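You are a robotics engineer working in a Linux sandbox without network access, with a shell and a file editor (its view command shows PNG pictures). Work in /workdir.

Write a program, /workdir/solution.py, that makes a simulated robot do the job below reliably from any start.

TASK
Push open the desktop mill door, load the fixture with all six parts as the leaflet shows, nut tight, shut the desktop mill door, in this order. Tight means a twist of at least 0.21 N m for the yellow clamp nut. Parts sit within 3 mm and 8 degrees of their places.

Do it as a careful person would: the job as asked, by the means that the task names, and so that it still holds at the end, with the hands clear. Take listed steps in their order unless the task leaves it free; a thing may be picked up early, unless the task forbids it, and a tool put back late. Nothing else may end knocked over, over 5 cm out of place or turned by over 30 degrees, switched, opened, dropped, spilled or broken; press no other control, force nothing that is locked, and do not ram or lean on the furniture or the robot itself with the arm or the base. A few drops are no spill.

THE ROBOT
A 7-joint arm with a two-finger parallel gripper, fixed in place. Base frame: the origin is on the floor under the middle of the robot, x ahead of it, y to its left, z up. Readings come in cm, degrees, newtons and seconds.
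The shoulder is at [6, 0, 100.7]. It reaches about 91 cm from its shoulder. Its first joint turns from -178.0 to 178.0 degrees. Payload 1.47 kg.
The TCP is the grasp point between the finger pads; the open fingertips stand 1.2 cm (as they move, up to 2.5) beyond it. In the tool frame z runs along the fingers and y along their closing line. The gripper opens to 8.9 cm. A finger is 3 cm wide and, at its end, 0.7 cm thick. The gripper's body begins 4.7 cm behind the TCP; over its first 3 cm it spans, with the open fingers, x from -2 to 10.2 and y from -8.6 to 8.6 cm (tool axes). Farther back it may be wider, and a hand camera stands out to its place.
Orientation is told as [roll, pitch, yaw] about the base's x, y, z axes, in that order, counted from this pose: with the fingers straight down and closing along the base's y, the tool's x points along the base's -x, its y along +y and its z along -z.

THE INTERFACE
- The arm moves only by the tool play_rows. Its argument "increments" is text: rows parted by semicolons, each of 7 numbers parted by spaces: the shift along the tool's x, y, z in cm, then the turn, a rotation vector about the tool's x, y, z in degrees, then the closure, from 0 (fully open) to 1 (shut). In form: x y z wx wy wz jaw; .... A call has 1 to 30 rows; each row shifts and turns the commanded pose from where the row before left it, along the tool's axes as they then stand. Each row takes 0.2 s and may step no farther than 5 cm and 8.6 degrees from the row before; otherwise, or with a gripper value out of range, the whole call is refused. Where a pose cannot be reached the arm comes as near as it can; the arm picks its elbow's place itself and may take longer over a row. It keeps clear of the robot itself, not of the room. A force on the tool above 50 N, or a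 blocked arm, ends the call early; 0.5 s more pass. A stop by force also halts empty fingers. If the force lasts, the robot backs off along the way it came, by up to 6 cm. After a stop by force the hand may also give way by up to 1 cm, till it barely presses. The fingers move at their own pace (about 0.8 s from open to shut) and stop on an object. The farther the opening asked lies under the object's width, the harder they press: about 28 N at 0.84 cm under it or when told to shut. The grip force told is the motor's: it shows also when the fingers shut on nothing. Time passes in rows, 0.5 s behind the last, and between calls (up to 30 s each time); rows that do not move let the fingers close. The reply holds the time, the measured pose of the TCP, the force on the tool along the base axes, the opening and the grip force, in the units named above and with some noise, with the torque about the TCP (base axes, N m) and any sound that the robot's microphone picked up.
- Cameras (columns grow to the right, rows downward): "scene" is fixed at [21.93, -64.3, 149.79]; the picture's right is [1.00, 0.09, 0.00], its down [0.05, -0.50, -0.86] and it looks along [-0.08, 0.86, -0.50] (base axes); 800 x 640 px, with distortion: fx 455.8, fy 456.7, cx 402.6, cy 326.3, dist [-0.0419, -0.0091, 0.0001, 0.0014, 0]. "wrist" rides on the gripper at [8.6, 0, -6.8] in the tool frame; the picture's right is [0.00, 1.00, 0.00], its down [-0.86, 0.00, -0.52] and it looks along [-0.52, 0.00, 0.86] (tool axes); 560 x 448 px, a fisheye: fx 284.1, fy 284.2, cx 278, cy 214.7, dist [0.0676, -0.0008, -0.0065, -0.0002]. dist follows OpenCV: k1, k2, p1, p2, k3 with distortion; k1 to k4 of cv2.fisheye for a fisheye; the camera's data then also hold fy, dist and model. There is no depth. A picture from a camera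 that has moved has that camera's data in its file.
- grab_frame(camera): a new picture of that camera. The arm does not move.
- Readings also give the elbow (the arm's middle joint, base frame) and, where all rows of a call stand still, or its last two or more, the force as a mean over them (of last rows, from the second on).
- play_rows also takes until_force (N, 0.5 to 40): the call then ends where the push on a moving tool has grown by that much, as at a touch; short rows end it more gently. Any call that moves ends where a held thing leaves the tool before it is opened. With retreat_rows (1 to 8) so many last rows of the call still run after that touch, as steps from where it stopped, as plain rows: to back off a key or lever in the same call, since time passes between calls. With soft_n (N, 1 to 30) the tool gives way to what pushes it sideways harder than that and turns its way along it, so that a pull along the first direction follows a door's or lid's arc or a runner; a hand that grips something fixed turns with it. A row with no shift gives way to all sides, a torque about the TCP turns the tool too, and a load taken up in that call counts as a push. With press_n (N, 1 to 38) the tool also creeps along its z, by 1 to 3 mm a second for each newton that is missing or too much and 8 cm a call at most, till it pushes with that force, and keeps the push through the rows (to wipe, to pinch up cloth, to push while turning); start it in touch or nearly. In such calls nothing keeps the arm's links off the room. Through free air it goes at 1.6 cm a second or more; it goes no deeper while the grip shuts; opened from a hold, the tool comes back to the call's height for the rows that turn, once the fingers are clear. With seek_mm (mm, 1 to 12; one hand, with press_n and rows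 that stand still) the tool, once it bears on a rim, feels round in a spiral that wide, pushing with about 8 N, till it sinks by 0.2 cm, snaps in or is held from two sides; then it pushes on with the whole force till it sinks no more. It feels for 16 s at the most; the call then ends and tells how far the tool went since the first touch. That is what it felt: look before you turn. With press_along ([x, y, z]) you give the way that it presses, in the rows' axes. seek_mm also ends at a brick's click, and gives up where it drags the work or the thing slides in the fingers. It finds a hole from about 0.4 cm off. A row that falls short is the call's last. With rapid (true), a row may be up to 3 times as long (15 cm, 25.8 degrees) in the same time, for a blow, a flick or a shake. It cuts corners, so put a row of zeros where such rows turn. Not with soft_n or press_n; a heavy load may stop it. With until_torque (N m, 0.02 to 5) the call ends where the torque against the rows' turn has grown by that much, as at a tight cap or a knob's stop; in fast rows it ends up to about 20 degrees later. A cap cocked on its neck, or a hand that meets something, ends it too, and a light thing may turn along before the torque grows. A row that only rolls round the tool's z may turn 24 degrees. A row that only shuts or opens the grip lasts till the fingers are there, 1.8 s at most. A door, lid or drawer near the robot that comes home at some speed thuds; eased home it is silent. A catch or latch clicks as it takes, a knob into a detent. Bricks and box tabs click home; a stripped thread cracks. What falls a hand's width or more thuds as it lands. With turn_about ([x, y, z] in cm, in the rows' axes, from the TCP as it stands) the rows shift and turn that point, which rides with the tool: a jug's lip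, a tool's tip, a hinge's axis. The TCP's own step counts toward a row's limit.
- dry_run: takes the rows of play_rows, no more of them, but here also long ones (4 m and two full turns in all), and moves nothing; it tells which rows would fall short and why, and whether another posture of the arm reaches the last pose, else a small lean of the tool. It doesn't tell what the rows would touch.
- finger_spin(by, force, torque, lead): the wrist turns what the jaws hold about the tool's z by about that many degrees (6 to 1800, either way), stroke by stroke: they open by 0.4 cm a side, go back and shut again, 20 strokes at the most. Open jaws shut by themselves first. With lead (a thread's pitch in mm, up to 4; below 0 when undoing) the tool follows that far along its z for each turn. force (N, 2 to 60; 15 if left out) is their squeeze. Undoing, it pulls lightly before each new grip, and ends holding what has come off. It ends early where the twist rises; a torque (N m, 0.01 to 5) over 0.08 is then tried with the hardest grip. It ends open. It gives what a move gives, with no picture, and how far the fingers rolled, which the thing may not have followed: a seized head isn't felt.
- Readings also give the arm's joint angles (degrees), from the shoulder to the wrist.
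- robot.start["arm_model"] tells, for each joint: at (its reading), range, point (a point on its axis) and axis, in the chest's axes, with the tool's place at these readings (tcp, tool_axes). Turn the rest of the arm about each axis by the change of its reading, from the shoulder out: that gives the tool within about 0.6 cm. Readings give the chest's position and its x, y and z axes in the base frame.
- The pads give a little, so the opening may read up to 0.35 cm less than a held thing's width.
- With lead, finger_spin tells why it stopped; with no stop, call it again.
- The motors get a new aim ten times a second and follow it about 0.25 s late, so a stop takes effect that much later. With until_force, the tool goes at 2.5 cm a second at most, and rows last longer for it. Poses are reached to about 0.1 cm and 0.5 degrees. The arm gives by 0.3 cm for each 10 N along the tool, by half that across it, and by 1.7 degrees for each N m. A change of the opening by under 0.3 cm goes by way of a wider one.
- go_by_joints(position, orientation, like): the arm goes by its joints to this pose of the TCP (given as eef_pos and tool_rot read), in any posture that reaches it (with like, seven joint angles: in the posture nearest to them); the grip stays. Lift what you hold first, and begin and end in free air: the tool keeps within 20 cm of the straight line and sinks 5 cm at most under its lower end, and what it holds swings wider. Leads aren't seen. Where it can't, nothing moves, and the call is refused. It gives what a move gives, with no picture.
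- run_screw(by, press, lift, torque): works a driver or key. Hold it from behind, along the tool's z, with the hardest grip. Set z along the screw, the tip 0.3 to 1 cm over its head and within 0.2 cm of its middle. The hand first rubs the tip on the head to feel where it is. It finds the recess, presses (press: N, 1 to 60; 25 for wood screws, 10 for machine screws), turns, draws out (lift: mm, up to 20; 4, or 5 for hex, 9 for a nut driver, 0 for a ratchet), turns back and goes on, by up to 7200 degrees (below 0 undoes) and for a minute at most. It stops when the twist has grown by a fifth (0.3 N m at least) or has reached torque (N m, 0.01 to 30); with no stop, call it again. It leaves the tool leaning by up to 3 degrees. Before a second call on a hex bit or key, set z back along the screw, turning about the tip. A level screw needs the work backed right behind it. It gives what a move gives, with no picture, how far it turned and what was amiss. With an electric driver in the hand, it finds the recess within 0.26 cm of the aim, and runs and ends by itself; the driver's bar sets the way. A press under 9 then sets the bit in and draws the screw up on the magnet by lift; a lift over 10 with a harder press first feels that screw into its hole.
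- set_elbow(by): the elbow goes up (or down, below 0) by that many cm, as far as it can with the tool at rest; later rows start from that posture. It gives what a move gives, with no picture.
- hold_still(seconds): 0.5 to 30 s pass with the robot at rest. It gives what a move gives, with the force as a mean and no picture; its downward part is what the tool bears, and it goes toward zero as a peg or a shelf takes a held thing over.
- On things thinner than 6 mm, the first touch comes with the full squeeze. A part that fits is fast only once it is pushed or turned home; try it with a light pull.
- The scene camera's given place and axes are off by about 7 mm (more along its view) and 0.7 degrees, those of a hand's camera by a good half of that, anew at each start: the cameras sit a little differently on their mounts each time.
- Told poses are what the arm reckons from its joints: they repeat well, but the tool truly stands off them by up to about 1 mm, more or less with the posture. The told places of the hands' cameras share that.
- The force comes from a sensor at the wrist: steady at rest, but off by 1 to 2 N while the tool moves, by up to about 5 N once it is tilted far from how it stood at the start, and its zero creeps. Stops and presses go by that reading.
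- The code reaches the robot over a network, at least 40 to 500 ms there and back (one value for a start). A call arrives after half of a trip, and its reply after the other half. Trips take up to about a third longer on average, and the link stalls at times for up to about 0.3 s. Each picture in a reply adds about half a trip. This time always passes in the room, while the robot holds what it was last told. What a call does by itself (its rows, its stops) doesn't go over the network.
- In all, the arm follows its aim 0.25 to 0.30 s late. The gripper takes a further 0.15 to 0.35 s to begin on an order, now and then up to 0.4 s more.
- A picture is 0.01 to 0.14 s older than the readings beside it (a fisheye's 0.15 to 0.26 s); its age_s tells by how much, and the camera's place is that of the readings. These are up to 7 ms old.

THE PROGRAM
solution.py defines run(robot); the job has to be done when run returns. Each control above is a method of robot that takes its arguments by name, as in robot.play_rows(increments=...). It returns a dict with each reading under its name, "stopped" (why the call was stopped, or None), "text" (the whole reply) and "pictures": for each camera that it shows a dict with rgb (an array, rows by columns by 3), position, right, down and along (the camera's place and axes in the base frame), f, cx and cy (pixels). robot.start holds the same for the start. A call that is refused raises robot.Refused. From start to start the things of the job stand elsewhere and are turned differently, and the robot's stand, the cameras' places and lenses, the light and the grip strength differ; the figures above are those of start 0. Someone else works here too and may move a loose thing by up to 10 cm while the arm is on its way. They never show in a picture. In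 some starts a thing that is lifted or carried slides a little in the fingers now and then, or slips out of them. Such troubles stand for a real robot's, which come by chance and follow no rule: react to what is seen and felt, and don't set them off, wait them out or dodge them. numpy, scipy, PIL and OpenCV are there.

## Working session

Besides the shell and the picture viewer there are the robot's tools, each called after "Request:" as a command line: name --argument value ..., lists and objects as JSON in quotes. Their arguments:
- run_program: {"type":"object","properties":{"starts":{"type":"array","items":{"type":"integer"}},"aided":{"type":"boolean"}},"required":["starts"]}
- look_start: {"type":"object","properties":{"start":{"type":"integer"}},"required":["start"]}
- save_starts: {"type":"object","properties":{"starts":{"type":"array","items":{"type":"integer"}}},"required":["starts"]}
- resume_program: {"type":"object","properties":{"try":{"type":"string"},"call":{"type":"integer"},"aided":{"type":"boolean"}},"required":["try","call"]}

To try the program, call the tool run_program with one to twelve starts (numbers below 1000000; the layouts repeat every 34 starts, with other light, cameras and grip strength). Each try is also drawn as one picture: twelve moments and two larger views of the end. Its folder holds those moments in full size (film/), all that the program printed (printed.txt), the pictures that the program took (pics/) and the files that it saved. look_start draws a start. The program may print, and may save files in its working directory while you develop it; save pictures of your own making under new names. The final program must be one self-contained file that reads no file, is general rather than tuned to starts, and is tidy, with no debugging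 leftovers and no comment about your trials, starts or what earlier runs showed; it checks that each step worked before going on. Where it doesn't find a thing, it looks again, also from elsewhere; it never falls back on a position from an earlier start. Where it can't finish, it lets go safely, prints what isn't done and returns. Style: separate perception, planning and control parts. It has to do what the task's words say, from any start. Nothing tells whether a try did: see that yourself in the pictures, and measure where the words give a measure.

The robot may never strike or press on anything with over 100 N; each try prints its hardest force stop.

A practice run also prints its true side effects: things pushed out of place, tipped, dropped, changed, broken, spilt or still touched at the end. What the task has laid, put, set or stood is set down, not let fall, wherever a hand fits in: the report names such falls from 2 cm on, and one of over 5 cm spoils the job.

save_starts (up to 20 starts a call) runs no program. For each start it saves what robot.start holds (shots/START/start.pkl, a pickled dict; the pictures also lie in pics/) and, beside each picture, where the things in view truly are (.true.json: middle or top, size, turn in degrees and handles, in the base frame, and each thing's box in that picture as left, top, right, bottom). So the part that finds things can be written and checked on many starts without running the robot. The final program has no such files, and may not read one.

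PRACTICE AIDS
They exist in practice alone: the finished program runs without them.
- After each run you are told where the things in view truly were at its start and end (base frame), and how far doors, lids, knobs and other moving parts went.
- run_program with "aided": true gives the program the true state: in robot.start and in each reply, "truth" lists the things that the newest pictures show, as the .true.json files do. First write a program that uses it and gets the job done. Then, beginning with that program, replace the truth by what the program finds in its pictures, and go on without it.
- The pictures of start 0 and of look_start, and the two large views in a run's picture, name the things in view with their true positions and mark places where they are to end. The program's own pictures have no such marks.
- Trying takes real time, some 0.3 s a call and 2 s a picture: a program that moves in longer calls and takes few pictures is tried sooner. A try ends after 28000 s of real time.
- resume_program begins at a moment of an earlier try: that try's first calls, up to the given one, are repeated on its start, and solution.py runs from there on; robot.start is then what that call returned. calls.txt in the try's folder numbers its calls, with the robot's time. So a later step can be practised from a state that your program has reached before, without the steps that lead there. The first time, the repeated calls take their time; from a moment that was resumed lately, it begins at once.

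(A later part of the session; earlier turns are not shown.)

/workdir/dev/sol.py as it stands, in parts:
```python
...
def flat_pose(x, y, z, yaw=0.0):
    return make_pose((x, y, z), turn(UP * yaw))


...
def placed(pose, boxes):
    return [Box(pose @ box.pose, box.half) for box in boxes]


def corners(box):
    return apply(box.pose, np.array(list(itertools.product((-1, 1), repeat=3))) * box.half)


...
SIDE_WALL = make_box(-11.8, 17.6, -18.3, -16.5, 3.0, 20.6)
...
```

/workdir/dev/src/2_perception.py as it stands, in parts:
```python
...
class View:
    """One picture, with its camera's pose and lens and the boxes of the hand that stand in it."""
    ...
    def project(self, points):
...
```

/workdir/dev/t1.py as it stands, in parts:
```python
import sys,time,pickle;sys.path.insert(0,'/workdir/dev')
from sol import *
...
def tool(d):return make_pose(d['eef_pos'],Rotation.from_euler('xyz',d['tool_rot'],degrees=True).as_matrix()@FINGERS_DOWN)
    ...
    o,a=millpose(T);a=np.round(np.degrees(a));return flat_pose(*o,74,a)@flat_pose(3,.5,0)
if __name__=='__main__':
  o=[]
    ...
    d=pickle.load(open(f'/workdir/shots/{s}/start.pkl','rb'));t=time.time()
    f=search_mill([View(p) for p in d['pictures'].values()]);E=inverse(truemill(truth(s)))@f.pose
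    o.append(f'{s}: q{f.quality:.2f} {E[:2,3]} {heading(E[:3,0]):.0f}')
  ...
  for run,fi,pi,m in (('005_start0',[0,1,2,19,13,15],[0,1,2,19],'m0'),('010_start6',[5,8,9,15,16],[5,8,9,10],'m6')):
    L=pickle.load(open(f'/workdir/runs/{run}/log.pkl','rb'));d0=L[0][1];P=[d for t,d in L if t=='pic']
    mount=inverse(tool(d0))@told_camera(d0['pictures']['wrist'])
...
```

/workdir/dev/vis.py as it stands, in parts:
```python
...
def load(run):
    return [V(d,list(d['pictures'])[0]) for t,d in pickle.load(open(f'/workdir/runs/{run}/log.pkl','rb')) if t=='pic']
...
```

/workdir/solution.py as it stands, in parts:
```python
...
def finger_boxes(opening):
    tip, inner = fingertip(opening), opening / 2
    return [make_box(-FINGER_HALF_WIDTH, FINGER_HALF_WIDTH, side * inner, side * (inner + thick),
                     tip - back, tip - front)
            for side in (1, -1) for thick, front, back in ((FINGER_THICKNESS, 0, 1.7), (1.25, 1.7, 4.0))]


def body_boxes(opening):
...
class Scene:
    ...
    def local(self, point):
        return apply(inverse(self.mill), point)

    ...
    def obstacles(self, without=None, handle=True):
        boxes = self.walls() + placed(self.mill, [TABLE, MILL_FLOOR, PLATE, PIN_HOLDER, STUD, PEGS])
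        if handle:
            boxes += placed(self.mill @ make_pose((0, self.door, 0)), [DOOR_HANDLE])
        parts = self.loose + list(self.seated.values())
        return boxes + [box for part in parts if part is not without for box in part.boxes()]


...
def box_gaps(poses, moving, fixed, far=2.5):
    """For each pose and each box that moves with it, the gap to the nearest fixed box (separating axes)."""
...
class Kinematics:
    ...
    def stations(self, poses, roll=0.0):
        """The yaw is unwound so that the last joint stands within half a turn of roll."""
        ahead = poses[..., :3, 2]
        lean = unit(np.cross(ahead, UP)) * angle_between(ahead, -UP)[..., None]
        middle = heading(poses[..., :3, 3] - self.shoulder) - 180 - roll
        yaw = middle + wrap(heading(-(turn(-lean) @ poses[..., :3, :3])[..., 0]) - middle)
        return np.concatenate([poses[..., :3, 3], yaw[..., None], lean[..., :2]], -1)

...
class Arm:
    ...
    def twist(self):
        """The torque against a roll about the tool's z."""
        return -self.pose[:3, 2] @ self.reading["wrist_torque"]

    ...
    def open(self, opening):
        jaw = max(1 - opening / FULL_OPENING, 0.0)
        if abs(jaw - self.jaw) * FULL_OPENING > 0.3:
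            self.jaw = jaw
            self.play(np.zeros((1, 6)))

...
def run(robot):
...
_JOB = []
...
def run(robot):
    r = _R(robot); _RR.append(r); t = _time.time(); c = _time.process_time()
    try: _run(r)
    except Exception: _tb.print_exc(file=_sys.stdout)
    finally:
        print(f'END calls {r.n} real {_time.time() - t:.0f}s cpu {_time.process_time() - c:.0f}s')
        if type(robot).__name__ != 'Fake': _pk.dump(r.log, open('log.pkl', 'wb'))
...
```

```bash
cd /workdir && sed 's/stopped in row [0-9]*: the force on the tool changed.*/FORCE/; s/ j \[.*\] / /' runs/011_start3/printed.txt | grep -vE "travel \[|travel/open" | cut -c1-210 | head -190; grep -E "spin|wrench" runs/011_start3/printed.txt
```

```text
1 PIC _i/__init__/__init__/picture
2 PIC find_mill/picture
4 PIC find_mill/look/picture
   > search_mill q0.54 [ 44.5 -41.5  74. ] [ -0.  -0. -91.]
7 t13 measure_workplace/travel/keep_elbow_up [ -9.29 -28.61  31.77] F [-0.4, -0.3, 0.2] Tz -0.01 o 8.87  
8 t15 measure_workplace/calibrate/open [ -9.29 -28.61  31.79] F [-0.4, -0.5, 0.0] Tz 0.0 o 3.04  
10 PIC measure_workplace/calibrate/picture
11 t18 measure_workplace/calibrate/open [ -9.29 -28.61  31.79] F [-0.1, -0.3, -0.2] Tz 0.0 o 6.04  
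13 PIC measure_workplace/calibrate/picture
14 t21 measure_workplace/calibrate/open [ -9.29 -28.61  31.79] F [-0.2, -0.3, -0.1] Tz 0.0 o 8.87  
16 PIC measure_workplace/calibrate/picture
   > fit_fingers q0.99 [-0.17  0.38 -0.25] [-0.3  0.1  0.3]
18 PIC measure_workplace/look/picture
21 PIC measure_workplace/look_at/look/picture
26 PIC measure_workplace/look_at/look/picture
   > search_mill q0.33 [ 45.5 -40.5  74. ] [  0.   0. -89.]
   > fit_mill q0.70 [ 45.04 -40.97  74.06] [ -0.    0.  -89.9]
   > search_leaflet [ 17.99 -48.5   -0.  ] 6
   > find_parts pin [-15.5 -20.6   2.2] 0; pin [ -8.9 -44.1   2.2] 0; blank [-15.1 -38.6   0.9] 0; blank [ -3.7 -31.    0.9] 0; nut [-13.1 -47.5   1.2] 0; bar [  0.3 -41.    0.6] 0
29 t47 open_door/slide_door/descend/move [-15.06 -12.66  18.75] F [-0.2, 0.3, 0.1] Tz 0.0 o 4.61  
30 t61 open_door/slide_door/move [-15.02  18.11  18.79] F [-2.9, 0.1, -1.1] Tz -0.01 o 4.67  
31 t65 open_door/slide_door/move [-15.05  19.91  18.79] F [-5.0, 0.3, 0.8] Tz -0.02 o 4.73  STOP FORCE
32 t66 open_door/slide_door/shift/move [-15.    18.83  18.83] F [0.1, -0.2, 0.1] Tz 0.0 o 4.61  
33 t69 open_door/slide_door/rise/shift/move [-15.05  18.81  23.92] F [-0.4, -0.3, 0.0] Tz 0.0 o 4.61  
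37 PIC open_door/slide_door/look_at/look/picture
   > measure_door 30.9
41 PIC measure_fixture/look_at/look/picture
46 PIC measure_fixture/look_at/look/picture
   > fit_fixture q0.94 [ 44.88 -41.15  73.79] [ -0.    0.  -89.9] d [-0.16 -0.19 -0.21] [ 0.  0. -0.]
51 t100 pick/travel/shift/move [  0.49 -11.93  22.22] F [-0.4, -0.1, 0.5] Tz 0.01 o 2.57  
Trouble: stopped on the way: FORCE
56 t112 pick/travel/keep_elbow_up [ -9.06 -43.89  14.25] F [-0.1, -0.4, 0.1] Tz 0.01 o 2.57  
59 PIC pick/look/picture
   > track_part stop pin q1.00 [-0.02 -0.03 -0.  ] [-0.  0. -0.] | est-true [0.01 0.18 0.6 ] red stop pin tilt 0
60 t117 pick/move [ -9.04 -44.01   7.6 ] F [0.2, -0.2, 0.3] Tz 0.01 o 2.57  
61 t120 pick/descend/move [ -9.04 -43.88   4.1 ] F [0.5, -0.3, 0.2] Tz 0.01 o 2.57  
62 t121 pick/squeeze/open [ -9.08 -43.93   4.09] F [0.4, -0.3, -0.1] Tz 0.01 o 1.39  
63 t124 pick/rise/shift/move [ -9.07 -43.89   9.05] F [0.3, -0.2, 0.2] Tz 0.01 o 1.39  
70 PIC put/line_up/look/picture
   > fit_held q0.62 grip [-0.05  0.    1.68] d [-0.02  0.01  0.03] [-0.  -0.1  0. ] | est-true [-0.04  0.06  0.47] red stop pin tilt 0
71 t142 put/move [ 4.58  4.33 10.46] F [-0.6, -0.4, 0.4] Tz 0.01 o 1.39  
72 t146 put/move [4.5  4.34 8.74] F [-0.1, 0.3, 0.5] Tz 0.01 o 1.39  STOP FORCE
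73 t147 put/release/open [4.5  4.34 8.74] F [0.0, -0.2, -0.1] Tz 0.01 o 1.89  
74 t150 put/release/rise/shift/move [ 4.55  4.29 13.66] F [-0.1, -0.2, -0.2] Tz 0.01 o 1.89  
76 PIC look/picture
   > fit_seated stop pin q0.97 n1 [-0.01 -0.01  0.07] [-0.1 -0.  -0. ] | est-true [-0.11  0.06  0.39] red stop pin tilt 0
83 PIC pick/look/picture
   > track_part stop pin q0.97 [ 0.05 -0.19 -0.  ] [0. 0. 0.] | est-true [-0.    0.08  0.6 ] red stop pin tilt 0
84 t167 pick/move [-15.62 -20.74   7.88] F [0.0, -0.4, 0.0] Tz 0.02 o 2.57  
85 t170 pick/descend/move [-15.65 -20.77   4.26] F [0.2, -0.6, -0.1] Tz 0.02 o 2.57  
86 t172 pick/squeeze/open [-15.64 -20.77   4.28] F [0.4, -0.6, 0.2] Tz 0.02 o 1.36  
87 t175 pick/rise/shift/move [-15.61 -20.74   9.26] F [0.3, -0.2, -0.2] Tz 0.01 o 1.36  
94 t190 put/line_up/travel/keep_elbow_up [ 5.06 -4.29 13.83] F [-0.3, -0.1, -0.1] Tz 0.0 o 1.36  
96 PIC put/line_up/look/picture
   > fit_held q0.85 grip [0.11 0.   1.92] d [-0.38 -0.    0.41] [ 0.  -0.6 -0. ] | est-true [-0.16 -0.19  0.06] red stop pin tilt 0
97 t194 put/move [ 4.79 -4.37 11.03] F [-0.3, 0.1, -0.3] Tz 0.01 o 1.36  
98 t196 put/move [ 4.75 -4.35 10.16] F [0.3, 0.2, 0.8] Tz 0.03 o 1.36  STOP FORCE
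99 t200 put/seek [ 4.93 -4.41  8.94] F [-0.5, -0.2, 1.2] Tz 0.01 o 1.36 {'the tool went since the first touch': [-0.06, -0.14, -1.2]} STOP stopped in row 8: it sank and bears again, or is held from two sides; t
100 t202 put/release/open [ 4.95 -4.4   8.93] F [-0.1, -0.2, 0.2] Tz 0.02 o 1.89  
101 t205 put/release/rise/shift/move [ 4.99 -4.33 13.98] F [0.0, -0.5, 0.2] Tz 0.01 o 1.89  
103 PIC look/picture
   > fit_seated stop pin q0.97 n1 [ 0.01 -0.01 -0.07] [-0.1  0.2  0. ] | est-true [-0.11  0.04  0.39] red stop pin tilt 0
109 PIC pick/look/picture
   > track_part brass blank q0.98 [-0.04 -0.2  -0.01] [-0.  -0.  -0.2] | est-true [-0.02 -0.01 -0.01] brass blank tilt 0
110 t225 pick/move [ -3.28 -30.73   6.71] F [0.1, -0.3, -0.2] Tz 0.02 o 5.56  
111 t228 pick/descend/move [ -3.23 -30.67   3.22] F [0.4, -0.1, 0.3] Tz 0.02 o 5.56  
112 t230 pick/squeeze/open [ -3.25 -30.68   3.2 ] F [0.4, 0.0, 0.0] Tz 0.05 o 4.4  
113 t233 pick/rise/shift/move [ -3.24 -30.73   8.14] F [0.3, -0.4, -3.8] Tz 0.01 o 4.4  
121 PIC put/line_up/look/picture
   > fit_held q1.00 grip [-0.52  0.    2.1 ] d [-0.1   0.    0.08] [-0.   0.8 -0. ] | est-true [-0.05 -0.03 -0.15] brass blank tilt 1
122 t254 put/move [-0.71  4.32  9.48] F [0.3, -0.2, -3.6] Tz 0.02 o 4.4  
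123 t257 put/move [-0.61  4.26  8.72] F [0.1, -0.8, -1.8] Tz -0.01 o 4.4  STOP FORCE
124 t258 put/release/open [-0.67  4.23  8.73] F [0.5, -0.1, 0.3] Tz 0.02 o 4.85  
125 t261 put/release/rise/shift/move [-0.77  4.28 13.65] F [-0.2, -0.2, -0.1] Tz 0.02 o 4.88  
127 PIC look/picture
   > fit_seated brass blank q0.96 n1 [-0.04 -0.15 -0.05] [ 2.1 -0.1  0.2] | est-true [-0.02  0.06 -0.21] brass blank tilt 0
135 PIC pick/look/picture
   > track_part brass blank q0.98 [-0.02 -0.18 -0.01] [-0.   0.  -0.3] | est-true [-0.09  0.04 -0.01] brass blank tilt 0
136 t286 pick/move [-14.69 -38.58   6.68] F [0.1, -0.2, -0.1] Tz 0.02 o 5.56  
137 t289 pick/descend/move [-14.56 -38.65   3.1 ] F [0.0, -0.8, 0.1] Tz 0.02 o 5.56  
138 t291 pick/squeeze/open [-14.56 -38.65   3.12] F [0.1, -0.7, 0.1] Tz 0.03 o 4.4  
139 t294 pick/rise/shift/move [-14.55 -38.64   8.16] F [-0.1, -0.2, -4.1] Tz 0.01 o 4.4  
141 t302 put/line_up/travel/keep_elbow_up [-14.58 -38.64   8.13] F [0.1, -0.7, -4.3] Tz 0.01 o 4.4  
146 PIC put/line_up/look/picture
   > fit_held q1.00 grip [-0.57  0.    2.02] d [-0.1  -0.    0.09] [ 0.   0.7 -0. ] | est-true [-0.07  0.03 -0.15] brass blank tilt 0
147 t313 put/move [-0.71 -4.26  9.54] F [0.2, -0.4, -3.6] Tz 0.01 o 4.4  
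148 t316 put/move [-0.65 -4.27  8.65] F [0.2, -0.5, -2.1] Tz 0.03 o 4.4  STOP FORCE
149 t318 put/release/open [-0.66 -4.26  8.66] F [0.3, -0.3, 0.0] Tz 0.01 o 4.85  
150 t321 put/release/rise/shift/move [-0.69 -4.26 13.62] F [-0.2, -0.5, 0.2] Tz 0.01 o 4.85  
152 PIC look/picture
   > fit_seated brass blank q0.97 n1 [ 0.06 -0.13 -0.03] [ 1.3 -0.2  0.3] | est-true [-0.12  0.04 -0.21] brass blank tilt 0
158 PIC pick/look/picture
   > track_part clamp bar q0.99 [-0.01 -0.11 -0.  ] [-0.  -0.  -0.1] | est-true [ 0.05  0.09 -0.  ] blue clamp bar tilt 0
159 t336 pick/move [  0.26 -40.8    6.54] F [-0.5, -0.2, 0.2] Tz 0.02 o 3.96  
160 t339 pick/descend/move [  0.31 -40.85   3.07] F [0.0, -0.5, 0.0] Tz 0.01 o 3.96  
161 t341 pick/squeeze/open [  0.32 -40.83   3.09] F [0.0, -0.2, 0.6] Tz 0.02 o 2.81  
162 t344 pick/rise/shift/move [  0.27 -40.74   7.99] F [0.1, -0.5, -2.3] Tz 0.01 o 2.81  
171 PIC put/line_up/look/picture
   > fit_held q0.84 grip [0.02 0.   2.28] d [-0.06 -0.    0.06] [ 0.   0.6 -0. ] | est-true [-0.11 -0.02 -0.11] blue clamp bar tilt 1
172 t366 put/move [ 0.08  0.1  13.58] F [0.2, -0.1, -2.1] Tz 0.02 o 2.81  
173 t371 put/move [ 0.02  0.08 10.72] F [-0.1, 0.1, -1.5] Tz 0.02 o 2.81  STOP FORCE
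174 t372 put/release/open [ 0.04  0.1  10.75] F [0.3, -0.6, -0.2] Tz 0.02 o 3.28  
175 t375 put/release/rise/shift/move [ 0.05 -0.04 15.68] F [0.3, -0.2, -0.1] Tz 0.01 o 3.28  
177 PIC look/picture
   > fit_seated clamp bar q1.00 n1 [ 0.07 -0.03  0.18] [ 0.1 -0.8  0.2] | est-true [-0.12  0.05 -0.21] blue clamp bar tilt 0
183 t392 pick/travel/keep_elbow_up [-13.35 -47.43   8.05] F [0.1, -0.3, 0.1] Tz 0.02 o 3.28  
186 PIC pick/look/picture
   > track_part clamp nut q0.98 [-0.01 -0.09 -0.  ] [ 0. -0.  0.] | est-true [0.05 0.16 0.3 ] yellow clamp nut tilt 0
187 t397 pick/move [-13.27 -47.38   6.51] F [0.1, -0.5, -0.1] Tz 0.02 o 4.49  
188 t400 pick/descend/move [-13.29 -47.42   2.98] F [0.2, -0.7, 0.0] Tz 0.02 o 4.49  
189 t402 pick/squeeze/open [-13.25 -47.35   2.97] F [0.5, -0.2, 0.5] Tz 0.02 o 3.2  
190 t405 pick/rise/shift/move [-13.28 -47.38   7.88] F [0.3, -0.2, -0.5] Tz 0.01 o 3.2  
192 t410 put/line_up/travel/keep_elbow_up [-19.48 -27.03  10.12] F [0.2, -0.3, -0.6] Tz 0.02 o 3.2  
196 PIC put/line_up/look/picture
   > fit_held q0.96 grip [-0.05  0.    1.56] d [-0.05 -0.    0.09] [ 0.   0.1 -0. ] | est-true [-0.12 -0.05  0.18] yellow clamp nut tilt 0
197 t419 put/move [-0.06  0.07 13.49] F [0.6, -0.1, 0.2] Tz 0.02 o 3.2  
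198 t422 put/move [-0.04  0.05 12.17] F [-0.1, -0.2, 0.0] Tz 0.0 o 3.2  STOP FORCE
199 t423 put/release/open [-0.03  0.05 12.18] F [0.0, -0.8, -0.1] Tz 0.02 o 3.76  
200 t426 put/release/rise/shift/move [-0.04  0.07 17.14] F [0.7, -0.6, 0.0] Tz 0.02 o 3.76  
202 PIC look/picture
   > fit_seated clamp nut q1.00 n1 [0.03 0.02 0.18] [-0.1 -0.  -0. ] | est-true [-0.12  0.05  0.09] yellow clamp nut tilt 0
205 t436 tighten/descend/move [-0.   -0.02 12.27] F [0.0, -0.3, -0.2] Tz 0.02 o 4.49  
206 t503 tighten/spin [ 0.05  0.03 12.03] F [0.5, 0.4, -0.1] Tz 0.02 o 4.79 {'fingers rolled': 1120.0, 'strokes': 7} 
207 t566 tighten/spin [ 0.07  0.03 11.96] F [0.1, -0.2, -0.2] Tz 0.02 o 4.76 {'fingers rolled': 900.0, 'strokes': 6} 
208 t592 tighten/spin [ 0.06  0.02 12.04] F [-0.2, 0.3, -0.5] Tz 0.02 o 4.73 {'fingers rolled': 134.0, 'strokes': 3} STOP the twist at the wrist rose to the torque asked for
210 t596 tighten/squeeze/open [ 0.06  0.02 12.04] F [-0.3, 0.5, 0.1] Tz 0.03 o 3.08  
211 t597 tighten/wrench [ 0.06  0.03 12.04] F [-0.3, 0.8, 1.1] Tz -0.09 o 3.08  STOP stopped in row 3: the torque grew by the amount asked; the commanded pose is now the measured one
212 t598 tighten/open [ 0.06  0.03 12.04] F [0.0, 0.1, -0.3] Tz 0.01 o 4.4  
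213 t601 tighten/rise/shift/move [ 0.08  0.06 17.03] F [0.2, -0.2, -0.2] Tz 0.01 o 4.4  
Trouble: the nut is not tight
218 PIC survey/look_at/look/picture
221 PIC survey/look_at/look/picture
   > fit_seated stop pin q0.82 n2 [ 0.   -0.01 -0.09] [ 0.  -0.1 -0. ] | est-true [-0.11  0.06  0.39] red stop pin tilt 0
   > fit_seated stop pin q0.98 n2 [-0.   -0.02 -0.17] [-0.   0.1 -0. ] | est-true [-0.11  0.04  0.39] red stop pin tilt 0
   > fit_seated brass blank q0.81 n2 [ 0.    0.04 -0.11] [-0.  -1.   0.1] | est-true [-0.02  0.06 -0.21] brass blank tilt 0
   > fit_seated brass blank q0.81 n2 [ 0.03 -0.01 -0.11] [-0.   0.4  0.3] | est-true [-0.12  0.04 -0.21] brass blank tilt 0
   > fit_seated clamp bar q1.00 n2 [-0.02 -0.01 -0.03] [1.1 0.3 0.1] | est-true [-0.12  0.05 -0.21] blue clamp bar tilt 0
   > fit_seated clamp nut q1.00 n2 [ 0.02 -0.02 -0.46] [0.3 0.1 0. ] | est-true [-0.12  0.05  0.53] yellow clamp nut tilt 0
   > find_parts nut [0.  0.  9.7] 0
225 PIC pick/look/picture
   > track_part clamp nut q1.00 [-0.03 -0.    0.  ] [-0.  0.  0.] | est-true [-0.12  0.02  0.09] yellow clamp nut tilt 0
226 t627 pick/move [-0.01  0.05 14.75] F [0.2, 0.0, 0.1] Tz 0.01 o 4.49  
227 t630 pick/descend/move [ 0.07 -0.02 11.41] F [0.3, 0.1, 0.0] Tz 0.02 o 4.49  
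228 t632 pick/squeeze/open [ 0.08 -0.   11.41] F [0.7, -0.2, 0.3] Tz 0.05 o 3.2  
229 t633 pick/rise/shift/move [ 0.07 -0.   11.4 ] F [0.7, -0.6, -0.2] Tz -0.08 o 3.2  STOP FORCE
231 t636 put/line_up/travel/shift/move [ 0.08 -0.   11.4 ] F [-1.1, 1.3, 1.6] Tz 0.02 o 3.2  
Trouble: stopped on the way: FORCE
233 t638 put/line_up/travel/shift/move [ 0.08 -0.   11.39] F [-1.2, 1.0, 0.9] Tz 0.01 o 3.2  
Trouble: stopped on the way: FORCE
235 t641 put/line_up/travel/shift/move [ 0.08 -0.   11.38] F [-0.5, 0.3, 0.0] Tz 0.0 o 3.2  
Trouble: stopped on the way: FORCE
237 t644 put/line_up/travel/shift/move [ 0.08 -0.   11.37] F [0.6, -0.3, 0.1] Tz 0.04 o 3.2  
Trouble: stopped on the way: FORCE
239 t647 let_go/set_aside/put/line_up/travel/shift/move [ 0.06  0.02 11.37] F [1.3, -1.3, 0.4] Tz -0.03 o 3.2  
240 t648 let_go/shift/move [ 0.06  0.02 11.37] F [0.7, -0.9, 0.1] Tz 0.02 o 3.2  STOP FORCE
241 t650 let_go/release/open [ 0.06  0.02 11.37] F [0.0, 0.3, 0.1] Tz 0.02 o 3.76  
242 t652 let_go/release/rise/shift/move [-0.02 -0.04 16.28] F [-0.1, 0.0, 0.0] Tz 0.01 o 3.76  
Not done: clamp nut in its place, nut tight, door shut after loading
END calls 242 real 399s cpu 15s
206 t503 tighten/spin [ 0.05  0.03 12.03] F [0.5, 0.4, -0.1] Tz 0.02 o 4.79 j [-3, 37, -52, 101, 33, 59, 170] {'fingers rolled': 1120.0, 'strokes': 7} 
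207 t566 tighten/spin [ 0.07  0.03 11.96] F [0.1, -0.2, -0.2] Tz 0.02 o 4.76 j [-4, 37, -51, 100, 32, 60, 171] {'fingers rolled': 900.0, 'strokes': 6} 
208 t592 tighten/spin [ 0.06  0.02 12.04] F [-0.2, 0.3, -0.5] Tz 0.02 o 4.73 j [-12, 32, -41, 100, 23, 57, 118] {'fingers rolled': 134.0, 'strokes': 3} STOP the twist at the wrist rose to the torque asked for
211 t597 tighten/wrench [ 0.06  0.03 12.04] F [-0.3, 0.8, 1.1] Tz -0.09 o 3.08 j [-12, 32, -41, 100, 24, 57, 118]  STOP stopped in row 3: the torque grew by the amount asked; the commanded pose is now the measured one
```

View /workdir/runs/011_start3/film.png

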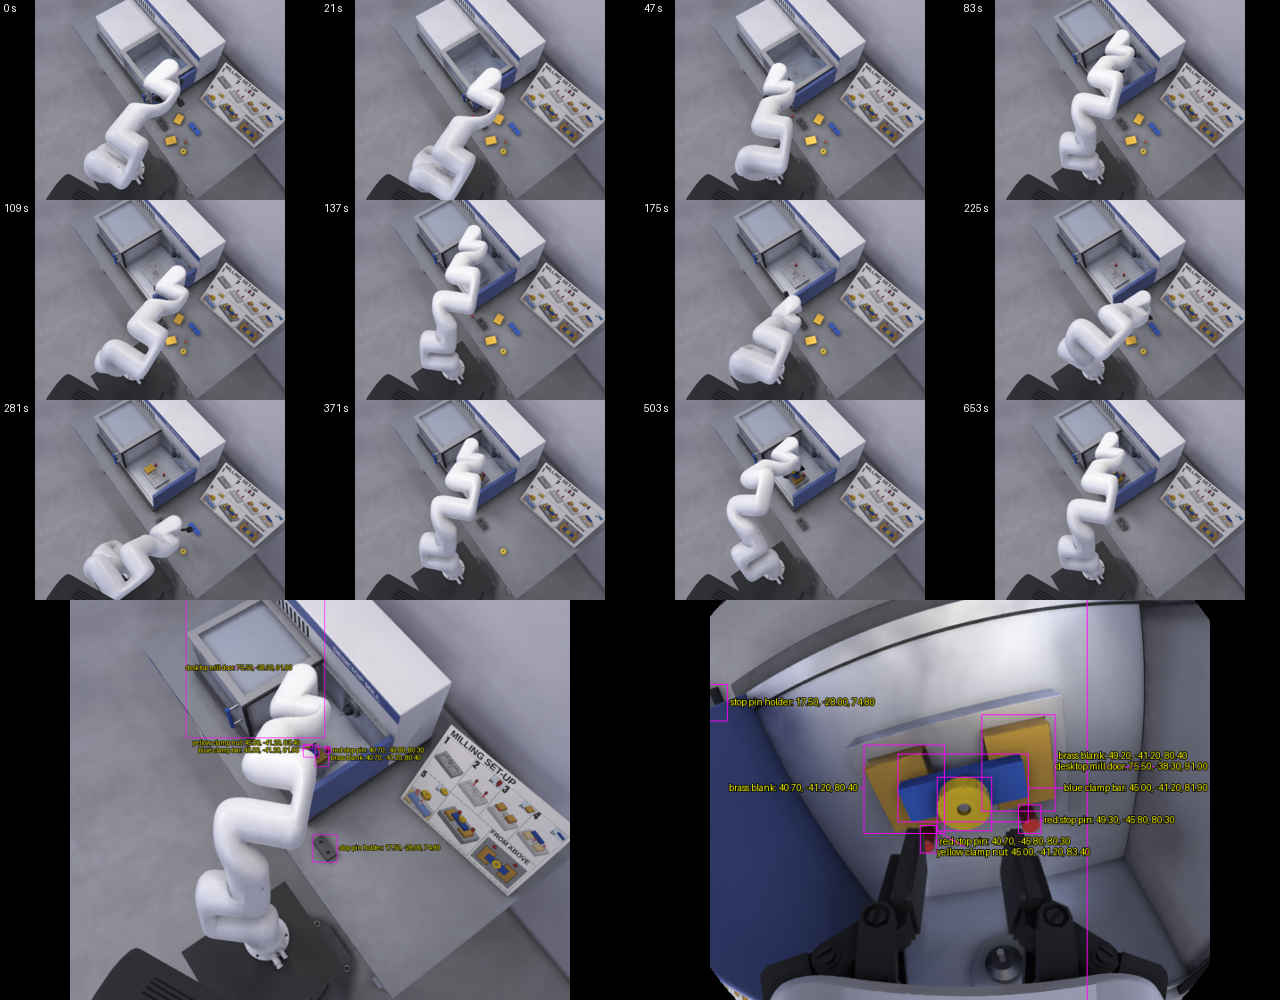

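```bash
cd /workdir && grep -E "^(4[2-9]|5[0-6]) " runs/011_start3/printed.txt | cut -c1-200; cat > dev/replay.py <<'EOF'
import sys,pickle;sys.path.insert(0,'/workdir/dev')
class Done(BaseException):pass
class Fake:
    class Refused(Exception):pass
    def __init__(s,run,upto=10**9):
        s.L=pickle.load(open(f'/workdir/runs/{run}/log.pkl','rb'));s.start=s.L[0][2];s.i=0;s.upto=upto
    def __getattr__(s,name):
        def call(**k):
            s.i+=1
            if s.i>s.upto or s.i>=len(s.L):raise Done()
            if s.L[s.i][0]!=name:print('DIVERGED',s.i,name,s.L[s.i][0]);raise Done()
            return s.L[s.i][2]
        return call
def replay(run,upto,quiet=True):
    import importlib.util,io,contextlib
    sp=importlib.util.spec_from_file_location('old',f'/workdir/runs/{run}/solution.py');m=importlib.util.module_from_spec(sp);sp.loader.exec_module(m);r=Fake(run,upto)
    with contextlib.redirect_stdout(io.StringIO() if quiet else sys.stdout):
        try:m.run(r)
        except Done:pass
    print('replayed to',r.i-1);return m,m._JOB[-1],r.L
EOF
cd dev; cat > t7.py <<'EOF'
from replay import *
from t1 import *
m,job,L=replay('011_start3',49)
sc=job.scene
for i in (48,49,50):
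    T=tool(L[i][2]);print(L[i][2]['force'],L[i][2]['wrist_torque'],sc.local(T[:3,3]),job.planner.kinematics.stations(T)[3:]-[sc.yaw,0,0]);print(box_gaps(T[None],finger_boxes(2.57)+body_boxes(2.57),sc.obstacles()))
print(L[50][1],L[50][2]['text'])
EOF
python t7.py
```

```text
42 t83 measure_fixture/look_at/travel [ 6.03 -1.15 14.33] F [0.4, -0.1, 0.4] Tz 0.0 o 8.87 j [-43, 30, -10, 90, 6, 60, -106]  
43 t85 measure_fixture/look_at/travel [ 4.41 -2.61 14.44] F [-0.2, -0.4, 0.1] Tz 0.01 o 8.87 j [-37, 27, -17, 96, 9, 59, -68]  
44 t87 measure_fixture/look_at/travel [ 3.37 -3.32 14.47] F [0.1, -0.2, 0.1] Tz 0.01 o 8.87 j [-33, 25, -21, 100, 10, 57, -43]  
46 PIC measure_fixture/look_at/look/picture
47 t91 pick/travel/open [ 3.21 -3.17 14.69] F [0.0, 0.0, 0.1] Tz 0.01 o 2.57 j [-33, 25, -21, 100, 10, 57, -43]  
48 t93 pick/travel [ 3.2  -3.23 19.63] F [0.4, -0.3, -0.2] Tz 0.0 o 2.57 j [-32, 22, -22, 96, 9, 64, -42]  
49 t94 pick/travel [ 1.12 -9.51 21.67] F [-0.1, -0.2, -0.2] Tz 0.01 o 2.57 j [-32, 10, -24, 108, 4, 63, -44]  
50 t98 pick/travel [ -0.25 -14.64  23.64] F [-1.1, 0.3, 5.2] Tz 0.0 o 2.57 j [-33, 1, -26, 115, 0, 64, -45]  STOP stopped in row 3: the force on the tool changed by as much as was asked; the commanded
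51 t100 pick/travel/shift/move [  0.49 -11.93  22.22] F [-0.4, -0.1, 0.5] Tz 0.01 o 2.57 j [-33, 6, -25, 111, 3, 63, -44]  
52 t103 pick/travel [  0.46 -11.93  27.26] F [0.1, 0.0, 0.1] Tz 0.0 o 2.57 j [-35, 4, -23, 106, 2, 71, -104]  
53 t104 pick/travel [ -0.82 -16.16  25.56] F [0.1, -0.3, 0.1] Tz 0.01 o 2.57 j [-36, -2, -24, 115, -1, 67, -105]  
54 t109 pick/travel [ -3.25 -24.8   21.91] F [0.3, 0.1, 0.2] Tz 0.01 o 2.57 j [-40, -13, -28, 131, -7, 61, -110]  
55 t111 pick/travel [ -9.07 -43.93  14.25] F [0.0, 0.1, 0.2] Tz 0.01 o 2.57 j [-57, -28, -42, 152, -23, 52, -126]  
56 t112 pick/travel/keep_elbow_up [ -9.06 -43.89  14.25] F [-0.1, -0.4, 0.1] Tz 0.01 o 2.57 j [-62, -26, -37, 152, -20, 50, -129]  
replayed to 49
[0.4, -0.3, -0.2] [0.05, 0.06, 0.0] [ 3.2  -3.23 19.63] [-104.73   -0.14    0.24]
[[2.5 2.5 2.5 2.5 2.5 2.5 2.5 2.5 2.5 2.5 2.5 2.5 2.5]]
[-0.1, -0.2, -0.2] [0.04, -0.02, 0.01] [ 1.12 -9.51 21.67] [-104.73   -0.19    0.05]
[[2.5 2.5 2.5 2.5 2.5 2.5 2.5 2.5 2.5 2.5 2.5 2.5 2.5]]
[-1.1, 0.3, 5.2] [0.01, 0.07, 0.0] [ -0.25 -14.64  23.64] [-104.53   -0.39    0.1 ]
[[0.62 2.32 0.72 2.32 2.5  2.5  2.5  2.5  2.5  2.5  2.5  2.5  2.5 ]]
{'increments': '-2.2544 0.0307 -0.6795 0.1000 -0.2000 -0.0005 0.7072; -2.2302 -0.0930 -0.6573 -0.0000 0.0000 0.0000 0.7072; -2.2302 -0.0930 -0.6573 -0.0000 0.0000 0.0000 0.7072; -2.2302 -0.0930 -0.6573 -0.0000 0.0000 0.0000 0.7072; -2.2302 -0.0930 -0.6573 -0.0000 0.0000 0.0000 0.7072', 'until_force': 12.0} time_s: 97.5
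eef_pos: [30.24, -40.94, 97.43]
tool_rot: [0.4, 0.0, 165.6]
force: [-1.1, 0.3, 5.2]
wrist_torque: [0.01, 0.07, 0.0]
opening: 2.57
finger_force: 0.0
joint angles: [-33.3, 0.9, -26.1, 114.9, 0.1, 64.0, -45.0]
elbow: [9.01, -4.78, 129.89]
joints allow a turn about the tool's z of: [220.0, -130.0]
chest position: [-0.01, 0.01, 100.71]
chest axes: [[1.0, 0.0, 0.0001], [0.0, 1.0, -0.0001], [-0.0001, 0.0001, 1.0]]
stopped in row 3: the force on the tool changed by as much as was asked; the commanded pose now lies on the row's line, as far along as the tool got
```

```bash
cd /workdir/dev; cat > t7.py <<'EOF'
from replay import *
from t1 import *
def draw(im,v,boxes,k):
    cols=[(0,255,0),(0,0,255),(0,255,255),(255,0,255),(255,255,0),(0,128,255)]
    for bi,b in enumerate(boxes):
        C=corners(b)
        for i in range(8):
            for m in(1,2,4):
                if not i&m:
                    P=np.linspace(C[i],C[i|m],60);P=P[(P-v.eye)@v.camera[:3,2]>1]
                    if len(P)>1:cv2.polylines(im,[np.round(((v.project(P)+.5)*k-.5)*16).astype(np.int32)],False,cols[bi%6],1,cv2.LINE_AA,4)
    return im
def view_at(L,i,mount):
    d=L[i-1][2];return View(L[i][2]['pictures']['wrist'],tool(d)@mount,tool(d),d['opening'])
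def pic(L,i,k=1):return cv2.resize(L[i][2]['pictures']['wrist']['rgb'][:,:,::-1].copy(),None,fx=k,fy=k,interpolation=cv2.INTER_CUBIC)
if __name__=='__main__':
    m,job,L=replay('011_start3',30);M=flat_pose(45,-41.2,74,-90);o=[]
    for i in (18,26,218,37):
        o.append(draw(pic(L,i,1.7),view_at(L,i,job.arm.mount),placed(M,[SIDE_WALL]),1.7))
    cv2.imwrite('a.png',np.vstack([np.hstack(o[:2]),np.hstack(o[2:])]))
EOF
python t7.py
```

```text
replayed to 30
```

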